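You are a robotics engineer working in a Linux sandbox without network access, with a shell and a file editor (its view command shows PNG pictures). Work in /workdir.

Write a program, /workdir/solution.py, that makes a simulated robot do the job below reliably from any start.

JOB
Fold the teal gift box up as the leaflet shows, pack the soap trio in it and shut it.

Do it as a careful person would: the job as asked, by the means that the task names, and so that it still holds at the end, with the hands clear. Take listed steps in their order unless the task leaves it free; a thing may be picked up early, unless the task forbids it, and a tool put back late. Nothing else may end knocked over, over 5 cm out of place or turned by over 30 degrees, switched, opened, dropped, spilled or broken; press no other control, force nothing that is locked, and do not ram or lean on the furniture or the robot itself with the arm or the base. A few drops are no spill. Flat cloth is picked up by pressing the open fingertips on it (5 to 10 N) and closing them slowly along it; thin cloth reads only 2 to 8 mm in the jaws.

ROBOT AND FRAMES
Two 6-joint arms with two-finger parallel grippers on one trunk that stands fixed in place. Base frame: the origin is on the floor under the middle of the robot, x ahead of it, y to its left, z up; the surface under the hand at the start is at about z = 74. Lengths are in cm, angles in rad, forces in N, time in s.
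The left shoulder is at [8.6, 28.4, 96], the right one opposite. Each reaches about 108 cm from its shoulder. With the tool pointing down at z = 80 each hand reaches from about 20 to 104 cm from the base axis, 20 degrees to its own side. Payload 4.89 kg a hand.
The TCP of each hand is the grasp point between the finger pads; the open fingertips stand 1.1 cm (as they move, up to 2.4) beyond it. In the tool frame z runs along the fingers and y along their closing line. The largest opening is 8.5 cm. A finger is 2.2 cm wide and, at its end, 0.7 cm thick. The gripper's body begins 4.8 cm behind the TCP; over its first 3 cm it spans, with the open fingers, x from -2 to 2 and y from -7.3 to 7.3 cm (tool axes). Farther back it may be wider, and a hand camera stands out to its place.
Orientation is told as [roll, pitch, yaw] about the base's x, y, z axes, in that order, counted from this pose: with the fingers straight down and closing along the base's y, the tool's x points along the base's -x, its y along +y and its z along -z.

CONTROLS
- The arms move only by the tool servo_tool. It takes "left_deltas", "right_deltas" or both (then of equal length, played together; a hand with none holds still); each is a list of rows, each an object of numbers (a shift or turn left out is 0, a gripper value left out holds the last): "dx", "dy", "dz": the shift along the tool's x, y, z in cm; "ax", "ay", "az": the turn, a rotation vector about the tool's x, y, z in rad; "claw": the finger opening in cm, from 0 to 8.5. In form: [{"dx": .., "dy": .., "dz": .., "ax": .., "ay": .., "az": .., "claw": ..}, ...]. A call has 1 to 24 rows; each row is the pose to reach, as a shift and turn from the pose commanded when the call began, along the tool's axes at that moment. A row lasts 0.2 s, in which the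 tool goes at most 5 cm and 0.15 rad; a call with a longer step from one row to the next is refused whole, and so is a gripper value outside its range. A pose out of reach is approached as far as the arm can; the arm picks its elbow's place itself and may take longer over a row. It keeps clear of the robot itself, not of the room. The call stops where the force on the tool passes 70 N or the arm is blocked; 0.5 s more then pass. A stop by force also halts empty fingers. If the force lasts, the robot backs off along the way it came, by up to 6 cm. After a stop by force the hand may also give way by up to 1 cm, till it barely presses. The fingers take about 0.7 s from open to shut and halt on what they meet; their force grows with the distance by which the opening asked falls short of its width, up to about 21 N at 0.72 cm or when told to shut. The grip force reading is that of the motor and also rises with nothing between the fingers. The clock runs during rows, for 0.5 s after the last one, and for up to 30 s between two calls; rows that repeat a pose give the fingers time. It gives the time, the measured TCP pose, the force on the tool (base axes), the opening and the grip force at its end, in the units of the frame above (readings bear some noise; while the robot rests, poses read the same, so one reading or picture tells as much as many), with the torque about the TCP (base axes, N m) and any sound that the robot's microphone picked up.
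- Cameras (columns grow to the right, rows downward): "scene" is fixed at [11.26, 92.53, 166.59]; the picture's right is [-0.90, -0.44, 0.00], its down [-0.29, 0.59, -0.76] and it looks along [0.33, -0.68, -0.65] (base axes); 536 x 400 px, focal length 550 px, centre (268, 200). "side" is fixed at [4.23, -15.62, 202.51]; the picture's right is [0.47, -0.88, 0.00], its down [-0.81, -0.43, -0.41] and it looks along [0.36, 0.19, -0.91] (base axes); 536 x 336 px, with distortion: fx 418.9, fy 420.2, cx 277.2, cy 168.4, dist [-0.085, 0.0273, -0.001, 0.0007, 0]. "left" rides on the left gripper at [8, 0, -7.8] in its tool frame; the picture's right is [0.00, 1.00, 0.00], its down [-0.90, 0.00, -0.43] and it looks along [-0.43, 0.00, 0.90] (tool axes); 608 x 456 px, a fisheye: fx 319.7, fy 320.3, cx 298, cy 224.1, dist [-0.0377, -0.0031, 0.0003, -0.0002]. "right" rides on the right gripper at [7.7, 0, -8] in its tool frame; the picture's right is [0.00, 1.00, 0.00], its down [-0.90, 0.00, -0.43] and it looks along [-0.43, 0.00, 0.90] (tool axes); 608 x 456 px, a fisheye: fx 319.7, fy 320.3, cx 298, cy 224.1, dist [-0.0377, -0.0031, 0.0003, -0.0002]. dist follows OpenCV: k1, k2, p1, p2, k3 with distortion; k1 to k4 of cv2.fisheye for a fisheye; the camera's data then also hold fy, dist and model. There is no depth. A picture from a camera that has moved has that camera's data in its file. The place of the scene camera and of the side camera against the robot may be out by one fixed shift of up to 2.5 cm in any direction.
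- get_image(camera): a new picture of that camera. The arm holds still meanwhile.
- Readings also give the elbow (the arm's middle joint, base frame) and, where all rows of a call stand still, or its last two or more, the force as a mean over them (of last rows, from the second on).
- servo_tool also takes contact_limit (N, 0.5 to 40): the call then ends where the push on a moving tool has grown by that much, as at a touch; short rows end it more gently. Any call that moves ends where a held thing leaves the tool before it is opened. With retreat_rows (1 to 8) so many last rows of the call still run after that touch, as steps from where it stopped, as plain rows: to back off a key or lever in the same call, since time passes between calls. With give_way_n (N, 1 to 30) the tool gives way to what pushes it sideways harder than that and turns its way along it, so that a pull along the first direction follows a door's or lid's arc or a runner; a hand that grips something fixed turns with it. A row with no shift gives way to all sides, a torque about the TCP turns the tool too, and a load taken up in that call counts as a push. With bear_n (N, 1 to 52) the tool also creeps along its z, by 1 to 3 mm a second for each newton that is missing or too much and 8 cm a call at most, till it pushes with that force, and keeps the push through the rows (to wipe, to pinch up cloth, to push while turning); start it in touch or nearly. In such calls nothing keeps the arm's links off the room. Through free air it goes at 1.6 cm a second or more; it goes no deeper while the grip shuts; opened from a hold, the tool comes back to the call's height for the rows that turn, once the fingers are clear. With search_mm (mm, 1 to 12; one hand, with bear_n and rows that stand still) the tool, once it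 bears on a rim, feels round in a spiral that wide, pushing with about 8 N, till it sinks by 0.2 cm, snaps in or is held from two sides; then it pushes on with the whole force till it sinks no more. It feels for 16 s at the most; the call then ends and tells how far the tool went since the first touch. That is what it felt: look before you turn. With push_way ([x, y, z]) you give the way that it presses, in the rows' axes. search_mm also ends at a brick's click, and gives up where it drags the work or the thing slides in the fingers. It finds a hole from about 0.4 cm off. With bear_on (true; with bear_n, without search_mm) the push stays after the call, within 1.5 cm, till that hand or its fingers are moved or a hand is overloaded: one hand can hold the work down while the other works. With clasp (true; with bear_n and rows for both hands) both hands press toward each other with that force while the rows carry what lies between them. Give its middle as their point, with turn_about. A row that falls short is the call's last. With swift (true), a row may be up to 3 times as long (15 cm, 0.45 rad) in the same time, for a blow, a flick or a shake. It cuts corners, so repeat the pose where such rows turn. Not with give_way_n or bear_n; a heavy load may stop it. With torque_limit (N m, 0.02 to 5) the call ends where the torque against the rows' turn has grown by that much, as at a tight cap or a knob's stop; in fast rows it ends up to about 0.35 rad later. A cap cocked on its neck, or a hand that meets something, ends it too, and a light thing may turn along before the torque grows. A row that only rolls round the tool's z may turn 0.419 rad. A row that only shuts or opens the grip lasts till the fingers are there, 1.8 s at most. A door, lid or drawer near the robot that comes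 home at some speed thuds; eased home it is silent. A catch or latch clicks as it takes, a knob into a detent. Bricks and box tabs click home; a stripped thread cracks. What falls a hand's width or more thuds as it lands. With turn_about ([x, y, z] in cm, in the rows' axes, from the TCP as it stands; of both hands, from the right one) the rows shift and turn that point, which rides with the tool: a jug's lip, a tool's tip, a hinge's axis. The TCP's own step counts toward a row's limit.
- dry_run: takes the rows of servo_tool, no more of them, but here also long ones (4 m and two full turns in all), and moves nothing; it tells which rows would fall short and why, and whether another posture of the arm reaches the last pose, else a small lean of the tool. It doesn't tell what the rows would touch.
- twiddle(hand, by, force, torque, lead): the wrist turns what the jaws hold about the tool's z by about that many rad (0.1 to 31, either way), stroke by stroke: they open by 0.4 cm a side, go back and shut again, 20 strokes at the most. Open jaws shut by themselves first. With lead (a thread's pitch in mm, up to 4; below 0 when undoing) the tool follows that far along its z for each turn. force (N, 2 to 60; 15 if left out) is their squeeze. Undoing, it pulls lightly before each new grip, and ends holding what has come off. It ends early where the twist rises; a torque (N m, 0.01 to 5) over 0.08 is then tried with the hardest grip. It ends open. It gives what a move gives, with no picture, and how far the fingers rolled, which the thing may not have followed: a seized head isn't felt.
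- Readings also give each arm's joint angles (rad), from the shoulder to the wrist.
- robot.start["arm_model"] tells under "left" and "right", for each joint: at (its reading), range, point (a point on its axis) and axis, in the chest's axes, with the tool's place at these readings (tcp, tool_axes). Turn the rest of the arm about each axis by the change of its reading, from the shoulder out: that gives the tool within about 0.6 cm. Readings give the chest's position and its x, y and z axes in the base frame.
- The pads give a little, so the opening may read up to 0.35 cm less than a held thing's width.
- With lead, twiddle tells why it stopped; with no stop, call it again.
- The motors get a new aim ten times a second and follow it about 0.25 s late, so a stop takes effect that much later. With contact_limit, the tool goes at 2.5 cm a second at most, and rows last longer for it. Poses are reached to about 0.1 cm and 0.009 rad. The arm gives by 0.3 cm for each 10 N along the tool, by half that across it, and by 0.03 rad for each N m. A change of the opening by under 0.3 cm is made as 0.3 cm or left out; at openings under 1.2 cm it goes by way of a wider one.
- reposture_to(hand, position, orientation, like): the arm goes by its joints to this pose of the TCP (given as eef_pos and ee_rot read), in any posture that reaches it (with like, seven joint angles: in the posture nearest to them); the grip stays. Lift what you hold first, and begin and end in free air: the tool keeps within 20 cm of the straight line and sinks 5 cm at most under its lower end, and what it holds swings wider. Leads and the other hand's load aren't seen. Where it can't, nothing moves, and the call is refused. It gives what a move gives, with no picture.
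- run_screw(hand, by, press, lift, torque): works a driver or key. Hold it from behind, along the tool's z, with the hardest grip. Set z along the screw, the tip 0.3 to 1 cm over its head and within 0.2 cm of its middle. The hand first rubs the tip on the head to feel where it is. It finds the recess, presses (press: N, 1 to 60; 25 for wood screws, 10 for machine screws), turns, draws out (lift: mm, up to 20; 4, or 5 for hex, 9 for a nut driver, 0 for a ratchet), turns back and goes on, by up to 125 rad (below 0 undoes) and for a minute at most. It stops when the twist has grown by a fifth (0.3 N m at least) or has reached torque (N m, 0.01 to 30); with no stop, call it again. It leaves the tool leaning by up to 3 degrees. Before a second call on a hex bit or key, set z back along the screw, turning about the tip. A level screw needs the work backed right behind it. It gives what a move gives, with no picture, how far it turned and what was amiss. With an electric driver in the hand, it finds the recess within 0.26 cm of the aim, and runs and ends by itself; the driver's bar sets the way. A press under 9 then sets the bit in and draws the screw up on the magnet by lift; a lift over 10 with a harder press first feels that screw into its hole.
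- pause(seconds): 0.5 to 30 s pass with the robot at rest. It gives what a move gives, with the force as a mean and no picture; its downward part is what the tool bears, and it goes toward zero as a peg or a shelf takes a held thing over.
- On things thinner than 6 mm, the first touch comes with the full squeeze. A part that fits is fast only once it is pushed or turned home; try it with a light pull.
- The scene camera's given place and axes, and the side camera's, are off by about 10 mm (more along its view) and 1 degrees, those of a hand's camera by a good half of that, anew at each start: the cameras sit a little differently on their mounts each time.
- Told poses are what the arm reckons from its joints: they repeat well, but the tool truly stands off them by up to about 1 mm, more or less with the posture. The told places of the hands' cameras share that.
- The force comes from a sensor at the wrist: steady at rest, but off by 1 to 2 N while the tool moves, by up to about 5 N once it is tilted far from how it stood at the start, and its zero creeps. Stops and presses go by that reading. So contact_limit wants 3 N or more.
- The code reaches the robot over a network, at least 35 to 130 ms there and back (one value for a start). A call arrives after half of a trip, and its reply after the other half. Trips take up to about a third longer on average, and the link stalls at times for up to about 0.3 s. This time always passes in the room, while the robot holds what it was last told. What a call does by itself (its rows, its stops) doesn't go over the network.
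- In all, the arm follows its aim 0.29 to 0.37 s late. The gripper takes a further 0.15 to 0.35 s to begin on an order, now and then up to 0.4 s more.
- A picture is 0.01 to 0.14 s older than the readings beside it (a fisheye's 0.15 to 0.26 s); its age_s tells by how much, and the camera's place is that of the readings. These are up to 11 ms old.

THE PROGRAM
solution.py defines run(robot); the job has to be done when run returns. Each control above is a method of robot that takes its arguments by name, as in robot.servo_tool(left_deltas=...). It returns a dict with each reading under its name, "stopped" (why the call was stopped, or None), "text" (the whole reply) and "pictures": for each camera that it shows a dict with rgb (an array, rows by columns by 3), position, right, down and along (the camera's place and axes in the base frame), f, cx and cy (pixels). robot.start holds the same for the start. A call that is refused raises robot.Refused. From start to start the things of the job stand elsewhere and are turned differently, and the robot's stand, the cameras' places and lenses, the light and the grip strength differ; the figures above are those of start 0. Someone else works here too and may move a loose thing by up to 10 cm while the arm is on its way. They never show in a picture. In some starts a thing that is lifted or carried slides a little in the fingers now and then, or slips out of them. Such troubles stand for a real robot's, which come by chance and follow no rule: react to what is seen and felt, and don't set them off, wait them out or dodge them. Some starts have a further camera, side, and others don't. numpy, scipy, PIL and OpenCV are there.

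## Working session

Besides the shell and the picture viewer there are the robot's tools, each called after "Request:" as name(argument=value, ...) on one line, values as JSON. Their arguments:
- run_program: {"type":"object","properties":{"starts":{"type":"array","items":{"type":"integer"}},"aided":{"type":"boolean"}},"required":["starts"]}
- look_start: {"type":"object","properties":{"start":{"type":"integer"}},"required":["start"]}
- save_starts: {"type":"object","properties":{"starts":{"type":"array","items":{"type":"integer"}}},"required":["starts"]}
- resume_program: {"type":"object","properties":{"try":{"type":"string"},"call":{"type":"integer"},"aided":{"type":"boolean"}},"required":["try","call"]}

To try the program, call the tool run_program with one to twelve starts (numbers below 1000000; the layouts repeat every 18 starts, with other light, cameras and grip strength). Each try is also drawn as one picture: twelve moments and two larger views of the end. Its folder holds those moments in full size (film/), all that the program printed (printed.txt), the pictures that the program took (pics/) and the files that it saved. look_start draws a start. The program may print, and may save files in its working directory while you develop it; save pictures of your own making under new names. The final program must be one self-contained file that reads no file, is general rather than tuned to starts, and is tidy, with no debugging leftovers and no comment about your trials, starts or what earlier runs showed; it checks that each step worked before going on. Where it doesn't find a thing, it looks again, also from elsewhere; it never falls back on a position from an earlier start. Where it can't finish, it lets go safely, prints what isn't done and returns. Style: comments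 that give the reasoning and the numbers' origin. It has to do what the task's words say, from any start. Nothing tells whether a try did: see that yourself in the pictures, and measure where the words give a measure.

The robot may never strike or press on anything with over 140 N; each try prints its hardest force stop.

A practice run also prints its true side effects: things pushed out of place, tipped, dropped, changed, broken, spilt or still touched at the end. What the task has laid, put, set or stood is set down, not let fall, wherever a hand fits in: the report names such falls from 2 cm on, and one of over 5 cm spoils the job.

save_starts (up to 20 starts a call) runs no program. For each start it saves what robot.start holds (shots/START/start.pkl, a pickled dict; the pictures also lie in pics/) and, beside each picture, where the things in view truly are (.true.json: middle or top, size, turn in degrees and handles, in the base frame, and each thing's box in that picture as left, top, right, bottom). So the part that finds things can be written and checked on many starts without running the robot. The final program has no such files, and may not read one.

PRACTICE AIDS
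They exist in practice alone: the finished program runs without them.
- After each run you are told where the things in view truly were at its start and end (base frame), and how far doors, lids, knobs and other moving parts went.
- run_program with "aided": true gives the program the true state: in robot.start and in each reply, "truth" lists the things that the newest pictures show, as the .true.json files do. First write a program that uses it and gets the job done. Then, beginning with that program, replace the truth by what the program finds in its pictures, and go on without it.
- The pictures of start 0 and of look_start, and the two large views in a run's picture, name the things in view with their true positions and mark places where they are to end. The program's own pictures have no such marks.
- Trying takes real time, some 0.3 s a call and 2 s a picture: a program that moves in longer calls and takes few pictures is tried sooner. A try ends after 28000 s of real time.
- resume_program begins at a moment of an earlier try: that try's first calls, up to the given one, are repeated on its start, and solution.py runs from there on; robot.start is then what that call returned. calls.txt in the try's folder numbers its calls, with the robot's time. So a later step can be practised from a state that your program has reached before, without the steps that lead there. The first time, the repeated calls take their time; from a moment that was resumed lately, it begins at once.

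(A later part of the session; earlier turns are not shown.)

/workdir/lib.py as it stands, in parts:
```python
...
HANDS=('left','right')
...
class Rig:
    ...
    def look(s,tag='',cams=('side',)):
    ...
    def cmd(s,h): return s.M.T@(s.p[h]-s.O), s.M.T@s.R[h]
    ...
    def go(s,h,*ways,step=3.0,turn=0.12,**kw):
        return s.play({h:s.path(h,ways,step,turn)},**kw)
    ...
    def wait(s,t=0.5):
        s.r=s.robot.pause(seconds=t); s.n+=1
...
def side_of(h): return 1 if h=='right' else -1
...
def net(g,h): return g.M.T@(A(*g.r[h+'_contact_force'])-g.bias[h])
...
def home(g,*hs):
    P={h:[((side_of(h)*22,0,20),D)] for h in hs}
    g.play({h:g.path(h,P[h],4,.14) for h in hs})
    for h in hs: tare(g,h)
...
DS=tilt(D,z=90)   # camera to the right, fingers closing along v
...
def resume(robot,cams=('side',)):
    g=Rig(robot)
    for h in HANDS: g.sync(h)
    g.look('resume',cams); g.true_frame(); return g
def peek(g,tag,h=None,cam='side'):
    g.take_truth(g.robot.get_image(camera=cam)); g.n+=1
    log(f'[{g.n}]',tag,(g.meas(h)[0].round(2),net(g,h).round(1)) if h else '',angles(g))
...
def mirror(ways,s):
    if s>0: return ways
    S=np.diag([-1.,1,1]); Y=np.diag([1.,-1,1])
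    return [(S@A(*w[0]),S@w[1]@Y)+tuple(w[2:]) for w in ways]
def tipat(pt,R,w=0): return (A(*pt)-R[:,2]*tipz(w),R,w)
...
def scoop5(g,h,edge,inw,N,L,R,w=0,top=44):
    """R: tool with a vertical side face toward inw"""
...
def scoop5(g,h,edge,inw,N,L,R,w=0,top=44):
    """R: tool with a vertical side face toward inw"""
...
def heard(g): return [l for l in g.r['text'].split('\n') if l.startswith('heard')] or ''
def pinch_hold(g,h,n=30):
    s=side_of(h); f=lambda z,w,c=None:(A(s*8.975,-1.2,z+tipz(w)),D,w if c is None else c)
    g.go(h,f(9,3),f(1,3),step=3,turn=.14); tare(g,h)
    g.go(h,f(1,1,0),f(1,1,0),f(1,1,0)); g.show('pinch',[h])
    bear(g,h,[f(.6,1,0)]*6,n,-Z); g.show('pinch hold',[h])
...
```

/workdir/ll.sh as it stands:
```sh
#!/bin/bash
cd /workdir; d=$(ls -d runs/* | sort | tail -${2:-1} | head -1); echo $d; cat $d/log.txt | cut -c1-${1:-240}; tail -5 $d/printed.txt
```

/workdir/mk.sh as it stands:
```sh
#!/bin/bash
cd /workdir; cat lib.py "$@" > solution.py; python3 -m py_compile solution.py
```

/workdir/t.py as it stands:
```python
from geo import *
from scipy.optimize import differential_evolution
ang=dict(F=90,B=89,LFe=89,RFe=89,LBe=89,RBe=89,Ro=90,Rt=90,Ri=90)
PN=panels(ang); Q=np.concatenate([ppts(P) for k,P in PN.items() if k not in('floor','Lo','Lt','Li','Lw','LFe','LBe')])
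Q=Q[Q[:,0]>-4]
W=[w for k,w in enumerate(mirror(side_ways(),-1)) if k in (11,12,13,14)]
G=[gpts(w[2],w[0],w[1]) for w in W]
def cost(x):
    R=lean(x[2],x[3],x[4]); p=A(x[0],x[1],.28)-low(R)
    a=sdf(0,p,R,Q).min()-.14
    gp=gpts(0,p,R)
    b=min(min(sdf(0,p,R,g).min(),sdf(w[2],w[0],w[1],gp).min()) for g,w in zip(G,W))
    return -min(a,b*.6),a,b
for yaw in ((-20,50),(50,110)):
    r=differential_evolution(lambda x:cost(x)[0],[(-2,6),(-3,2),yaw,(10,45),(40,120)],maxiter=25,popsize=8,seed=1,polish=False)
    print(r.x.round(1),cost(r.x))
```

```bash
cd /workdir && ./ll.sh 300 | sed 's/array//g; s/F=90 .*Be=[0-9]* //; s/Ro=90 Rt.*//' | tail -34
```

```text
runs/047_start1
[3] LOOK resume: ([40.7, 3.8, 74.1], -87.0, 0) LFe=89 RFe=90 LBe=88 RBe=90 Lo=0 Lt=-0 Li=0 
gap 0.15 [ 8.30551067 -1.47462779  0.44      ] [ 0.17603651 -0.41110965 -0.2       ]
gap 0.35 [ 8.17042412 -1.55679605  0.45      ] [-0.30538041 -0.08211459  0.1       ]
gap 0.6 [ 7.9126487  -1.51149885  0.41      ] [-0.29947675  0.01771099  0.3       ]
gap 0.85 [ 7.61435269 -1.47382274  0.39      ] [ 0.29947675 -0.01771099 -0.1       ]
[14] pinch | r p=[ 9.05 -1.21  3.36] e=[ 0.08 -0.01 -0.04] er=0.005 F=[ 0.2 -0.2 -0.5] w=0.92  
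[15] pinch hold | r p=[ 9.02 -1.2   3.35] e=[ 0.06 -0.11  0.96] er=0.003 F=[ 4.7 -7.3 32.2] w=0.92  
   step -0.12 [-2.1 -1.   3.4]
   step -0.0 [-8.3 -0.8  3.5]
   step 0.02 [-15.6  -2.6   7.4]
  scooped [1.74 0.03 3.94] [-9.4  0.7  6.5] z 0.05
[23] scooped (([-19.76,  -0.26,   6.32]), ([-9.4,  0.7,  6.5])) Lt=12 Li=39 
[25] side 0 w=0.0  (([-18.34,  -1.45,   5.94]), ([-3.5,  2. ,  1.3])) Lo=4 Lt=12 Li=53 
[27] side 1 w=0.0  (([-16.48,  -1.47,   8.21]), ([-2.1,  0.1, -0.7])) Lo=21 Lt=12 Li=53 
[29] side 2 w=0.0  (([-14.14,  -1.45,  10.08]), ([-2.2, -0.4,  0. ])) Lo=45 Lt=10 Li=47 
[31] side 3 w=0.0  (([-11.16,  -1.5 ,  10.77]), ([-1.8,  1.1,  1. ])) Lo=66 Lt=10 Li=48 
[33] side 4 w=0.0  (([-8.67, -1.47, 10.39]), ([-1.2,  1.5,  2.2])) Lo=83 Lt=11 Li=51 
[35] side 5 w=0.0  (([-6.82, -1.48,  9.31]), ([-2.5, -0.4,  2.4])) Lo=90 Lt=16 Li=62 
[37] side 6 w=0.0  (([-5.39, -1.47,  8.53]), ([-2.3, -0.6,  3.1])) Lo=90 Lt=17 Li=74 
[39] side 7 w=0.0  (([-4.99, -1.49,  6.81]), ([0. , 0.5, 3.2])) Lo=90 Lt=16 Li=104 
[41] side 8 w=0.0  (([-5.23, -1.47,  5.33]), ([0.4, 0.1, 2.4])) Lo=87 Lt=14 Li=124 
[43] side 9 w=0.0  (([-5.81, -1.47,  4.14]), ([1.3, 0.2, 2.5])) Lo=90 Lt=14 Li=139 
[45] side 10 w=0.0  (([-6.48, -1.44,  4.36]), ([10.2,  0.3, -1.7])) Lo=91 Lt=22 Li=136 
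[47] side 11 w=0.0  (([-6.9 , -1.47,  4.55]), ([12.2,  0.4, -2.3])) Lo=91 Lt=32 Li=133 
[49] side 12 w=0.0  (([-7.21, -1.47,  4.63]), ([13.2,  0.4, -3.5])) Lo=91 Lt=40 Li=130 
[51] side 13 w=0.0  (([-7.44, -1.45,  4.25]), ([ 8.5,  0.7, -1.2])) Lo=91 Lt=45 Li=127 
[53] side 14 w=0.0  (([-7.52, -1.46,  3.88]), ([3.9, 0.5, 2.1])) Lo=91 Lt=48 Li=126 
[55] side 15 w=0.0  (([-7.52, -1.49,  3.4 ]), ([4.2, 0.4, 2.9])) Lo=91 Lt=50 Li=125 
[57] side 16 w=0.0  (([-7.54, -1.42,  2.88]), ([ 2.8, -0.4,  2.4])) Lo=91 Lt=51 Li=124 
[59] off (([-6.49, -1.44, 11.74]), ([ 0.2, -0.2, -0.2])) Lt=25 Li=76 
[63] LOOK side: ([40.7, 4.2, 74.1], -87.0, 0) LFe=89 LBe=88 RBe=90 Lo=52 Lt=25 Li=76 
```

```bash
cd /workdir && cat >> lib.py <<'E'
def do_side(g,h,cam='side',dbg=True):
    s=side_of(h); R=mirror([(Z,DS)],s)[0][1]
    f=lambda u,z:tipat((s*(u+1.1),-1.5,z),R); t=lambda u,z:f(u-2.2,z)
    clicks=[]
    def run(tag,*W,step=.8):
        for k,w in enumerate(W if dbg else [W]):
            g.go(h,*([w] if dbg else w),step=step); c=heard(g); clicks.extend(c)
            peek(g,'%s %d %s'%(tag,k,c),h,cam)
            if np.linalg.norm(net(g,h))>45: raise RuntimeError('force')
    def close():
        run('close',t(6,4.4),t(6.3,2.9),t(6.9,1.7),t(7.8,2),t(8.4,2.3),t(8.9,2.5),t(8.95,1.6),t(8.95,.8))
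        g.go(h,t(7.8,1.2),t(7.2,3),t(7,8),f(10,10),step=2); peek(g,'off',h,cam)
    g.go(h,((s*24,0,14),R,0),step=4,turn=.14)
    e,E=scoop5(g,h,(s*20.42,-.3),-U*s,14,5.4,R); peek(g,'scooped',h,cam)
    run('raise',f(17.2,3.6),f(15.3,5.9),f(13,7.7),f(10,8.4),f(7.5,8),f(5.6,6.9),t(6.4,6.1))
    close()
    for k in range(3):
        g.go(h,f(17,9),f(17,2.2),f(14,2.4),f(11.4,4.2),f(9.8,4.7),f(9.75,5.9),step=1.5); peek(g,'up',h,cam)
        run('ridge',f(9.2,6),f(8.6,5.8),f(8.1,5.4),f(7.9,5.0))
        if any('click' in c for c in clicks):
            run('press',f(7.9,4.6)); g.go(h,f(7.9,9)); return
        g.wait(3); run('over',f(7.3,5.6),f(5.9,5.4),t(6.6,4.8)); close()
E
cat > e1.py <<'E'
def run(robot):
    g=resume(robot,('left','right','side'))
    pinch_hold(g,'right')
    do_side(g,'left','side')
    h='right'; p,R=g.cmd(h); g.go(h,(p+.5*Z,R,3),(p+.5*Z,R,3),(p+8*Z,R))
    home(g,*HANDS); g.look('side',('left','right'))
E
./mk.sh e1.py
```

```text
(no output)
```

Request:
resume_program(try="038_start1", call=256, aided=true)

```text
start 1: the program crashed; ended at 448 s after 61 calls; force stops 0; side effects: soap box right side is still touched; soap box right inner is still touched; soap box left side is still touched; picture: runs/048_start1/film.png
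truly, at the start (base frame, cm): teal gift box middle [39.3, 22.1, 74.1], turned -88.0 degrees; soap trio middle [49.3, -8.7, 75.4], turned -147.0 degrees; teal gift box inside top [39.7, 22.1, 74.3], turned -88.0 degrees; teal gift box right lid wing middle [56.1, 12.5, 74.1], turned to 0.0 degrees (shut 90.0, open 0.0); teal gift box right back ear middle [47.8, 10.9, 74.1], turned to 0.0 degrees (shut 90.0, open 0.0); leaflet middle [81.5, 4.7, 87.3], turned -91.0 degrees; teal gift box left lid wing middle [55.5, 32.7, 74.1], turned to 0.0 degrees (shut 90.0, open 0.0); teal gift box left back ear middle [47.1, 33.8, 74.1], turned to 0.0 degrees (shut 90.0, open 0.0); teal gift box left inner wall middle [38.8, 40.0, 74.1], turned to 0.0 degrees (shut 90.0, open 0.0); teal gift box right inner wall middle [39.8, 4.2, 74.1], turned to 0.0 degrees (shut 90.0, open 0.0); teal gift box right wall top middle [39.7, 7.2, 74.1], turned to 0.0 degrees (shut 90.0, open 0.0); teal gift box left wall top middle [38.8, 37.1, 74.1], turned to 0.0 degrees (shut 90.0, open 0.0); teal gift box right outer wall middle [39.6, 10.1, 74.1], turned to -0.0 degrees (shut 90.0, open 0.0); teal gift box left outer wall middle [38.9, 34.1, 74.1], turned to -0.0 degrees (shut 90.0, open 0.0); teal gift box lid middle [55.7, 22.6, 74.1], turned to -0.0 degrees (shut 90.0, open 0.0); teal gift box back wall middle [47.6, 22.4, 74.1], turned to -0.0 degrees (shut 90.0, open 0.0)
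truly, at the end (base frame, cm): teal gift box middle [40.9, 2.6, 74.2], turned -86.0 degrees; soap trio middle [52.1, -31.1, 75.4], turned -90.0 degrees; teal gift box inside top [41.3, 2.6, 74.3], turned -86.0 degrees; teal gift box right inner wall middle [41.5, -6.0, 76.8], turned to 86.7 degrees (shut 90.0, open 0.0); teal gift box right outer wall middle [41.5, -6.7, 76.8], turned to 90.5 degrees (shut 90.0, open 0.0); teal gift box right front ear middle [38.3, -6.6, 76.7], turned to 90.0 degrees (shut 90.0, open 0.0); teal gift box right wall top middle [41.5, -6.3, 79.4], turned to 93.8 degrees (shut 90.0, open 0.0); teal gift box left wall top middle [40.3, 11.5, 79.8], turned to 22.3 degrees (shut 90.0, open 0.0); teal gift box right back ear middle [44.7, -6.2, 76.8], turned to 90.1 degrees (shut 90.0, open 0.0); teal gift box left inner wall middle [40.5, 8.8, 79.6], turned to 76.2 degrees (shut 90.0, open 0.0); teal gift box left outer wall middle [40.3, 11.8, 76.9], turned to 92.2 degrees (shut 90.0, open 0.0); teal gift box left front ear middle [35.7, 9.0, 76.7], turned to 157.2 degrees (shut 90.0, open 0.0); teal gift box left lid wing middle [46.1, 13.1, 85.1], turned to 0.4 degrees (shut 90.0, open 0.0); teal gift box left back ear middle [45.2, 9.6, 76.7], turned to 157.2 degrees (shut 90.0, open 0.0); teal gift box front wall middle [35.2, 2.2, 76.8], turned to 89.6 degrees (shut 90.0, open 0.0); teal gift box right lid wing middle [47.5, -7.1, 85.1], turned to 0.1 degrees (shut 90.0, open 0.0)
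truly, parts that move: teal gift box right lid wing turns from 90 (shut) to 0 (open) degrees: 0 at the start, 0 to 0.1 on the way, 0.1 at the end; teal gift box right back ear turns from 90 (shut) to 0 (open) degrees: 0 at the start, 0 to 90.1 on the way, 90.1 at the end; teal gift box left lid wing turns from 90 (shut) to 0 (open) degrees: 0 at the start, 0 to 0.4 on the way, 0.4 at the end; teal gift box left back ear turns from 90 (shut) to 0 (open) degrees: 0 at the start, 0 to 157.2 on the way, 157.2 at the end; teal gift box left inner wall turns from 90 (shut) to 0 (open) degrees: 0 at the start, 0 to 137.9 on the way, 76.2 at the end; teal gift box right inner wall turns from 90 (shut) to 0 (open) degrees: 0 at the start, 0 to 90.3 on the way, 86.7 at the end; teal gift box right wall top turns from 90 (shut) to 0 (open) degrees: 0 at the start, 0 to 94 on the way, 93.8 at the end; teal gift box left wall top turns from 90 (shut) to 0 (open) degrees: 0 at the start, -0.3 to 49.8 on the way, 22.3 at the end
Traceback (most recent call last):
  File "solution.py", line 688, in run
    do_side(g,'left','side')
    ~~~~~~~^^^^^^^^^^^^^^^^^
  File "solution.py", line 684, in do_side
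    g.wait(3); run('over',f(7.3,5.6),f(5.9,5.4),t(6.6,4.8)); close()
               ~~~^^^^^^^^^^^^^^^^^^^^^^^^^^^^^^^^^^^^^^^^^
  File "solution.py", line 671, in run
    if np.linalg.norm(net(g,h))>45: raise RuntimeError('force')
                                    ^^^^^^^^^^^^^^^^^^^^^^^^^^^
RuntimeError: force
```

```bash
cd /workdir && ./ll.sh 300 | sed 's/array//g; s/F=90 .*Be=[0-9]* //; s/Ro=90 Rt.*//' | tail -n +15
```

```text
[26] raise 5  (([-6.69, -1.52,  9.3 ]), ([-0.4,  0.1,  2.3])) Lo=90 Lt=17 Li=62 
[28] raise 6  (([-5.25, -1.57,  8.52]), ([-0.4, -0.6,  3.4])) Lo=90 Lt=18 Li=74 
[30] close 0  (([-4.85, -1.56,  6.77]), ([ 1.1, -0.2,  2.6])) Lo=90 Lt=16 Li=103 
[32] close 1  (([-5.12, -1.54,  5.3 ]), ([ 1.1, -0.5,  2.5])) Lo=86 Lt=15 Li=123 
[34] close 2  (([-5.67, -1.53,  4.06]), ([ 2.2, -0.5,  2.2])) Lo=90 Lt=15 Li=138 
[36] close 3  (([-6.33, -1.54,  4.37]), ([10. ,  0.4, -0.9])) Lo=91 Lt=21 Li=137 
[38] close 4  (([-6.86, -1.51,  4.61]), ([14. ,  0.7, -3. ])) Lo=91 Lt=29 Li=134 
[40] close 5  (([-7.24, -1.49,  4.79]), ([15.8,  0.9, -3.9])) Lo=91 Lt=38 Li=131 
[42] close 6  (([-7.51, -1.49,  4.03]), ([ 8.7, -0. ,  0.6])) Lo=91 Lt=45 Li=127 
[44] close 7  (([-7.63, -1.43,  3.27]), ([6.5, 0. , 3.2])) Lo=91 Lt=50 Li=125 
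[46] off (([-11.04,  -1.55,  12.31]), ([ 1.2, -0.3,  0.3])) Lo=52 Lt=22 Li=76 
[48] up (([-10.78,  -1.56,   8.23]), ([-0.5,  0.5, -0.7])) Lo=90 Lt=22 Li=76 
[50] ridge 0  (([-10.65,  -1.58,   8.35]), ([-11.2,  -0.2,   1.5])) Lo=90 Lt=22 Li=76 
[52] ridge 1  (([-10.28,  -1.58,   8.22]), ([-21.6,   0.2,   4.2])) Lo=91 Lt=22 Li=76 
[54] ridge 2  (([-10.05,  -1.58,   7.83]), ([-30.8,  -0.5,   7.8])) Lo=91 Lt=22 Li=76 
[56] ridge 3  (([-9.99, -1.53,  7.79]), ([-36.6,  -2.6,  17.2])) Lo=92 Lt=22 Li=76 
[59] over 0  (([-9.63, -1.56,  8.03]), ([-41.5,  -0.7,   7.7])) Lo=92 Lt=22 Li=76 
[61] over 1  (([-8.91, -1.58,  7.86]), ([-67.4,  -1.5,  12.7])) Lo=92 Lt=22 Li=76 
               ~~~^^^^^^^^^^^^^^^^^^^^^^^^^^^^^^^^^^^^^^^^^
  File "solution.py", line 671, in run
    if np.linalg.norm(net(g,h))>45: raise RuntimeError('force')
                                    ^^^^^^^^^^^^^^^^^^^^^^^^^^^
RuntimeError: force
```

```bash
cd /workdir; ls; wc -l lib.py e1.py geo.py; cat e1.py; cat mk.sh ll.sh tt.sh
```

```text
__pycache__
cam.py
e1.py
geo.py
lib.py
ll.sh
mk.sh
mont.py
pics
runs
shots
solution.py
start0
t.py
tt.sh
v
  684 lib.py
    6 e1.py
   98 geo.py
  788 total
def run(robot):
    g=resume(robot,('left','right','side'))
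    pinch_hold(g,'right')
    do_side(g,'left','side')
    h='right'; p,R=g.cmd(h); g.go(h,(p+.5*Z,R,3),(p+.5*Z,R,3),(p+8*Z,R))
    home(g,*HANDS); g.look('side',('left','right'))
#!/bin/bash
cd /workdir; cat lib.py "$@" > solution.py; python3 -m py_compile solution.py
#!/bin/bash
cd /workdir; d=$(ls -d runs/* | sort | tail -${2:-1} | head -1); echo $d; cat $d/log.txt | cut -c1-${1:-240}; tail -5 $d/printed.txt
python3 t.py | sed 's/ (floor:[-0-9.]*)//; s/grip-grip/gg/; s/grip-arm/ga/; s/arm-arm/aa/'
```

```bash
cd /workdir; sed -n 1,260p lib.py
```

```text
import math
import numpy as np
from scipy.spatial.transform import Rotation as Ro
np.set_printoptions(suppress=True)
def log(*a):
    with open('log.txt','a') as f: print(*a,file=f)
R0=np.diag([-1.,1,-1])
HANDS=('left','right')
def rot(rpy): return Ro.from_euler('xyz',rpy).as_matrix()@R0
def A(*a): return np.array(a,float)
def unit(v): v=np.array(v,float); return v/np.linalg.norm(v)
def rv(axis,deg): return Ro.from_rotvec(unit(axis)*math.radians(deg)).as_matrix()
def frame(z,y):
    z=unit(z); y=np.array(y,float); y=unit(y-z*(y@z)); return np.column_stack([np.cross(y,z),y,z])
def framex(z,x):
    z=unit(z); x=np.array(x,float); x=unit(x-z*(x@z)); return np.column_stack([x,np.cross(z,x),z])
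SHORT={'front wall':'F','back wall':'B','left front ear':'LFe','right front ear':'RFe','left back ear':'LBe','right back ear':'RBe',
 'left outer wall':'Lo','left wall top':'Lt','left inner wall':'Li','right outer wall':'Ro','right wall top':'Rt','right inner wall':'Ri',
 'lid':'lid','left lid wing':'Lw','right lid wing':'Rw','tuck flap':'tuck'}
class Rig:
    def __init__(s,robot):
        s.robot=robot; s.r=robot.start; s.n=0
        s.p={h:A(*s.r[h+'_eef_pos']) for h in HANDS}
        s.R={h:rot(s.r[h+'_ee_rot']) for h in HANDS}
        s.claw={h:float(min(8.5,s.r[h+'_width'])) for h in HANDS}
        s.O=A(0,0,0); s.M=np.eye(3); s.T={}
        if 'truth' in s.r: s.take_truth(s.r)
    def take_truth(s,r):
        tr=r['truth']; tr=tr['things'] if isinstance(tr,dict) else tr
        s.new={t['name'].replace('teal gift box ',''):t for t in tr}
        s.T.update(s.new)
    def true_frame(s):
        b=s.T['teal gift box']; c=A(*b['centre']); a=math.radians(b['yaw'])
        loc={'front wall':(0,-5.65),'back wall':(0,5.65),'left outer wall':(-9.32,0),'right outer wall':(9.32,0),'teal gift box':(0,0)}
        P=[];Q=[]
        for k,v in loc.items():
            if k in s.new: P.append(v); Q.append(s.new[k].get('pivot',s.new[k]['centre'])[:2])
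        if 'back wall' in s.new and abs(s.new['back wall']['now'])<1 and 'tuck flap' in s.new and abs(s.new.get('lid',{'now':9})['now'])<1:
            P.append((0,21.92)); Q.append(s.new['tuck flap']['pivot'][:2])
        P=np.array(P);Q=np.array(Q)
        if len(P)>=3:
            p=P-P.mean(0);q=Q-Q.mean(0)
            a=math.atan2((p[:,0]*q[:,1]-p[:,1]*q[:,0]).sum(),(p*q).sum())
        s.M=rv((0,0,1),math.degrees(a))
        o=Q.mean(0)-s.M[:2,:2]@P.mean(0) if len(P) else c[:2]
        s.O=A(o[0],o[1],74.0)
    def look(s,tag='',cams=('side',)):
        N={}
        for c in cams:
            r=s.robot.get_image(camera=c); s.n+=1
            if 'truth' in r: s.take_truth(r); N.update(s.new)
        s.new=N
        b=N.get('teal gift box')
        log(f'[{s.n}] LOOK {tag}:',(b['centre'],b['yaw'],b['tilt']) if b else None,' '.join(f"{v}={N[k]['now']:.0f}" for k,v in SHORT.items() if k in N))
        return r
    def meas(s,h): return s.M.T@(A(*s.r[h+'_eef_pos'])-s.O), s.M.T@rot(s.r[h+'_ee_rot'])
    def cmd(s,h): return s.M.T@(s.p[h]-s.O), s.M.T@s.R[h]
    def force(s,h): return s.M.T@A(*s.r[h+'_contact_force'])
    def show(s,tag='',hands=HANDS):
        o=f'[{s.n}] {tag}'
        for h in hands:
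            p,R=s.meas(h); c,Rc=s.cmd(h)
            o+=f" | {h[0]} p={p.round(2)} e={(p-c).round(2)} er={np.linalg.norm(Ro.from_matrix(R@Rc.T).as_rotvec()):.3f} F={s.force(h).round(1)} w={s.r[h+'_width']}"
        extra=[l for l in s.r['text'].split('\n') if not l.startswith(('clock','left','right','chest'))]
        log(o,(s.r['stopped'] or '')[:60],[e[:200] for e in extra if not e.startswith('stopped')] or '')
    def sync(s,h):
        s.p[h]=A(*s.r[h+'_eef_pos']); s.R[h]=rot(s.r[h+'_ee_rot'])
    def play(s,tracks,**kw):
        n=max(len(t) for t in tracks.values())
        for i in range(0,n,24):
            args={};last={}
            for h,t in tracks.items():
                rows=[]
                for k in range(i,min(n,i+24)):
                    p,R,c=t[min(k,len(t)-1)]
                    p=s.O+s.M@p; R=s.M@R
                    d=s.R[h].T@(p-s.p[h]); w=Ro.from_matrix(s.R[h].T@R).as_rotvec()
                    row=dict(zip(('dx','dy','dz','ax','ay','az'),map(float,np.r_[d,w])))
                    if c is not None: row['claw']=float(c); s.claw[h]=c
                    rows.append(row)
                args[h+'_deltas']=rows; last[h]=(p,R)
            s.r=s.robot.servo_tool(**args,**kw); s.n+=1
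            for h in tracks: s.p[h],s.R[h]=last[h]
            if s.r['stopped'] or 'bear_n' in kw:
                for h in tracks: s.sync(h)
            if s.r['stopped']: return False
        return True
    def path(s,h,ways,step=3.0,turn=0.12):
        p0,Ra=s.cmd(h); out=[]
        for w in ways:
            p=A(*w[0]); R=w[1] if len(w)>1 and w[1] is not None else Ra; c=w[2] if len(w)>2 else None
            dv=Ro.from_matrix(R@Ra.T).as_rotvec()
            n=max(1,math.ceil(max(np.linalg.norm(p-p0)/step,np.linalg.norm(dv)/turn)-1e-6))
            for k in range(1,n+1): out.append((p0+(p-p0)*k/n,Ro.from_rotvec(dv*k/n).as_matrix()@Ra,c))
            p0,Ra=p,R
        return out
    def go(s,h,*ways,step=3.0,turn=0.12,**kw):
        return s.play({h:s.path(h,ways,step,turn)},**kw)
    def go2(s,L,Rr,step=3.0,turn=0.12,**kw):
        return s.play({'left':s.path('left',L,step,turn),'right':s.path('right',Rr,step,turn)},**kw)
    def wait(s,t=0.5):
        s.r=s.robot.pause(seconds=t); s.n+=1
def tipz(w): return 2.36-5.657+math.sqrt(5.7**2-(w/2-0.7)**2)
def at(pt,R,loc): return A(*pt)-R@A(*loc)
U,V,Z=np.eye(3)
D=frame((0,0,-1),(-1,0,0))

def tip_pts(w=0):
    t=tipz(w); P=[]
    for sg in (-1,1):
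        for x in (-1.1,1.1):
            P+=[(x,sg*w/2,t),(x,sg*(w/2+.4),t-.03),(x,sg*(w/2+1.2),t-.76)]
    return np.array(P)
def low(R,w=0):
    P=tip_pts(w)@R.T; z=P[:,2]; m=z<z.min()+0.02
    return P[m].mean(0)
def hold(g,h,uv,R,n=10,z=0.28,w=0):
    p=A(uv[0],uv[1],z)-low(R,w)
    g.go(h,(p+0.15*Z,R,w),step=1.5)
    g.go(h,(p+0.15*Z,R),(p+0.15*Z,R),bear_n=n,bear_on=True,push_way=[float(x) for x in R.T@-Z])
def hook(inw,t):
    t=math.radians(t); return frame(-Z*math.cos(t)+inw*math.sin(t),-inw*math.cos(t)-Z*math.sin(t))
def angles(g,thr=.4): return ' '.join(f"{v}={g.new[k]['now']:.0f}" for k,v in SHORT.items() if k in g.new and abs(g.new[k]['now'])>thr)
def scoop(g,h,edge,inw,N,L,angs,flip=1,dbg=None):
    R=framex(-Z,-inw*flip); e=(-1.1*flip,0,2.36); E=A(edge[0],edge[1],0)
    g.go(h,(at(E-inw*.7+4*Z,R,e),R,0),(at(E-inw*.7+.5*Z,R,e),R,0))
    g.go(h,(at(E-inw*.7-.5*Z,R,e),R),step=.1,contact_limit=3)
    p=g.cmd(h)[0]; log('scoop z',p[2].round(2))
    p=p+inw*.7
    g.go(h,(p,R),(p,R),(p,R),(p,R),bear_n=N,push_way=[float(x) for x in R.T@inw],bear_on=True)
    a0=0
    for a in angs:
        t0,t1=math.radians(a0),math.radians(a); tm=(t0+t1)/2
        d=L*(inw*(math.cos(t0)-math.cos(t1))+Z*(math.sin(t1)-math.sin(t0)))
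        way=inw*math.cos(tm)-Z*math.sin(tm)
        g.go(h,(g.cmd(h)[0]+d,R),step=.2,bear_n=N,push_way=[float(x) for x in R.T@way],bear_on=True)
        F=-g.force(h); q=g.meas(h)[0]-p
        if dbg: g.take_truth(g.robot.get_image(camera=dbg))
        way=inw*math.cos(t1)-Z*math.sin(t1); up=inw*math.sin(t1)+Z*math.cos(t1)
        log('  a %d adv %.2f dz %.2f C %.1f T %.1f'%(a,q@inw,q[2],F@way,F@up),angles(g) if dbg else '')
        a0=a
        if F@way<2: break
    g.go(h,(g.cmd(h)[0]-inw*2+Z*1.5,R))

# ---------------- second generation helpers
def tilt(R,**k):
    for a,d in k.items(): R=rv({'u':U,'v':V,'z':Z}[a[0]],d)@R
    return R
def cs(a): return math.cos(math.radians(a)),math.sin(math.radians(a))
def side_of(h): return 1 if h=='right' else -1
def other(h): return 'left' if h=='right' else 'right'
def fl(v): return [float(x) for x in v]
def _sync(s,h):
    R=rot(s.r[h+'_ee_rot']); F=R.T@(A(*s.r[h+'_contact_force'])-s.bias[h])
    s.p[h]=A(*s.r[h+'_eef_pos'])-R@(F*A(.015,.015,.03))
Rig.bias={'left':np.zeros(3),'right':np.zeros(3)}
Rig.sync=_sync
def tare(g,h):
    g.bias[h]=A(*g.r[h+'_contact_force']); g.p[h]=A(*g.r[h+'_eef_pos']); g.R[h]=rot(g.r[h+'_ee_rot'])
def net(g,h): return g.M.T@(A(*g.r[h+'_contact_force'])-g.bias[h])
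def bear(g,h,ways,n,way,**kw):
    R=g.cmd(h)[1]; b=-(g.M.T@g.bias[h])@way
    return g.go(h,*ways,bear_n=float(np.clip(n+b,1,52)),push_way=fl(R.T@way),bear_on=True,**kw)
def press(g,h,uv,R,n=30,w=0,z=.28):
    p=A(uv[0],uv[1],z)-low(R,w)
    g.go(h,(p+.6*Z,R,w),(p+.6*Z,R,w),step=2); tare(g,h)
    g.go(h,(p+.05*Z,R),step=.3)
    bear(g,h,[(p+.05*Z,R)]*4,n,-Z)
def rise(g,h,d=3.,way=None):
    p,R=g.cmd(h); g.go(h,(p+d*(Z if way is None else way),R),step=2); tare(g,h)
def home(g,*hs):
    P={h:[((side_of(h)*22,0,20),D)] for h in hs}
    g.play({h:g.path(h,P[h],4,.14) for h in hs})
    for h in hs: tare(g,h)
def scoop2(g,h,edge,inw,N,L,angs,flip=1,w=0,dbg=None):
    R=framex(-Z,-inw*flip); e=(-1.1*flip,0,tipz(w)); E=A(edge[0],edge[1],0)
    g.go(h,(at(E-inw*.8+6*Z,R,e),R,w),(at(E-inw*.8+.6*Z,R,e),R,w),(at(E-inw*.8+.6*Z,R,e),R,w)); tare(g,h)
    g.go(h,(at(E-inw*.8-.5*Z,R,e),R),step=.1,contact_limit=3)
    p=g.meas(h)[0]; log('scoop z',(p[2]-tipz(w)).round(2),net(g,h).round(1))
    z=p[2]; p=at(E-inw*.1,R,e); p[2]=z-.3
    g.go(h,(p,R),step=.4)
    bear(g,h,[(p,R)]*6,N,inw); p=g.meas(h)[0]; log(' edge at',((p+R@e-E)@inw).round(2),'z',(p[2]-tipz(w)).round(2),net(g,h).round(1))
    a0=0
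    for a in angs:
        c0,s0=cs(a0); c1,s1=cs(a); cm,sm=cs((a+a0)/2)
        bear(g,h,[(g.cmd(h)[0]+L*(inw*(c0-c1)+Z*(s1-s0)),R)],N if a0<20 else N*.7,inw*cm-Z*sm,step=.25)
        F=-net(g,h); q=g.meas(h)[0]-p
        if dbg: g.take_truth(g.robot.get_image(camera=dbg)); g.n+=1
        log('  a %d adv %.2f dz %.2f C %.1f T %.1f'%(a,q@inw,q[2],F@(inw*c1-Z*s1),F@(inw*s1+Z*c1)),angles(g) if dbg else '')
        a0=a
    return R,e,p+R@e
def setframe(g,O,yaw): g.O=A(*O); g.M=rv(Z,yaw)
def park(g,xy):
    t=g.T['soap trio']; c=A(*t['centre'][:2],74); y=(t['yaw']+180)%180-180
    setframe(g,c,y); h='right'
    g.go(h,((0,0,14),D@rv(Z,90),8.5),step=4,turn=.14)
def drag(g,O,yaw,n=8):
    P={h:A(side_of(h)*12,0,.28+tipz(0)) for h in HANDS}
    g.play({h:g.path(h,[(P[h]+10*Z,D,0),(P[h]+.6*Z,D,0),(P[h]+.6*Z,D,0)],4,.14) for h in HANDS})
    for h in HANDS: tare(g,h)
    g.play({h:[(P[h],D,0)]*4 for h in HANDS},bear_n=n); g.show('drag0')
    y0=math.degrees(math.atan2(g.M[1,0],g.M[0,0])); d=g.M.T@(A(*O)-g.O); k=int(max(abs(yaw-y0)/2.5,np.linalg.norm(d)/.8,2))
    P={h:g.cmd(h)[0] for h in HANDS}
    g.play({h:[(rv(Z,(yaw-y0)*f)@P[h]+d*f,rv(Z,(yaw-y0)*f)@D,0) for f in np.arange(1,k+1)/k] for h in HANDS},bear_n=n); g.show('drag1')
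    g.play({h:g.path(h,[(g.cmd(h)[0]+8*Z,)]) for h in HANDS})
    for h in HANDS: tare(g,h)
    setframe(g,O,yaw)
DS=tilt(D,z=90)   # camera to the right, fingers closing along v
def grab_soap(g):
    t=g.T['soap trio']; O,M=g.O,g.M; y=(t['yaw']+180)%180-180
    setframe(g,(*t['centre'][:2],74),y); h='right'
    g.go(h,((0,0,14),DS,8.5),((0,0,2.7),DS),step=4,turn=.14)
    g.go(h,((0,0,2.7),DS,0)); g.show('soap',[h]); g.go(h,((0,0,4),DS),step=1)
    g.O,g.M=O,M
def resume(robot,cams=('side',)):
    g=Rig(robot)
    for h in HANDS: g.sync(h)
    g.look('resume',cams); g.true_frame(); return g
def peek(g,tag,h=None,cam='side'):
    g.take_truth(g.robot.get_image(camera=cam)); g.n+=1
    log(f'[{g.n}]',tag,(g.meas(h)[0].round(2),net(g,h).round(1)) if h else '',angles(g))
TIP=2.36
def lean(yaw,t,d):
    """tool turned by yaw from D (camera direction: 0 front, 90 right), body leaning t deg toward direction d (same scale)"""
    c,s=cs(d); return rv(np.cross(Z,A(s,-c,0)),t)@rv(Z,yaw)@D
def mirror(ways,s):
    if s>0: return ways
    S=np.diag([-1.,1,1]); Y=np.diag([1.,-1,1])
    return [(S@A(*w[0]),S@w[1]@Y)+tuple(w[2:]) for w in ways]
def tipat(pt,R,w=0): return (A(*pt)-R[:,2]*tipz(w),R,w)
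def back_push():
    W=[]
    for th,r,t,k in ((40,20.9,20,1.5),(55,20.9,25,2),(70,20.9,25,3),(85,17,25,0),(100,14,25,0),(115,11,25,0),(130,9,20,0),(145,8,10,0),(160,7,0,0),(173,7,0,0)):
        c,s=cs(th); R=lean(0,t,180); n=A(0,s,-c)*.14
        e=(1.1,0,TIP-k); W.append((at(A(0,5.65+r*c,.14+r*s)+n,R,e),R,0,th))
    return W
def front_push():
    W=[]
    for th,r in ((25,5.3),(50,5.3),(75,5.3),(90,4.3),(110,4.3),(130,4.3),(150,4.3),(165,4.3),(177,4.3)):
        c,s=cs(th); n=A(0,-s,-c)*.14; P=A(2.6,-5.63-r*c,.14+r*s)+n
        if th<90: P[2]=min(P[2]-1.2,3.8)
        W.append((at(P,D,(-1.1,0,TIP)),D,0,th))
    return W
def ear_push(sv):
    W=[]
    for ph,du,dv in ((0,3.7,-2.6),(0,3.7,-1.3),(35,3.8,.5),(65,2.9,2.3),(90,1.4,3.2),(120,-.5,3.6),(150,-2.3,3.2),(170,-3.4,1.9),(178,-3.6,1.0)):
        if sv<0: R=D
        else: R=lean(np.interp(ph,(0,90,180),(130,85,0)),np.interp(ph,(0,90,180),(35,30,22)),np.interp(ph,(0,90,180),(130,85,0)))
        W.append(tipat((8.99+du,sv*(5.64-dv),1.9),R)+(ph,))
    return W
def hold_at(g,h,uv,R,n=35,w=0,via=None):
    p=A(*uv,.28)-low(R,w)
    g.go(h,(p+7*Z,R,w),step=4,turn=.14); press(g,h,uv,R,n,w)
def do_tuck(g,dbg=None):
    h='right'
    hold_at(g,"left",(-3,16),lean(0,45,-75),45); g.show('hold',['left'])
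    g.go(h,((16,26,12),D,0),step=4,turn=.14)
    R,e,E=scoop3(g,h,(0,26.55),-V,20,4.6,flip=-1)
    v0=E[1]-4.63
    g.go(h,(at((0,v0+1.8,3.1),R,e),R),(at((0,v0-.9,3.1),R,e),R),step=.7); peek(g,'tuck',h)
```

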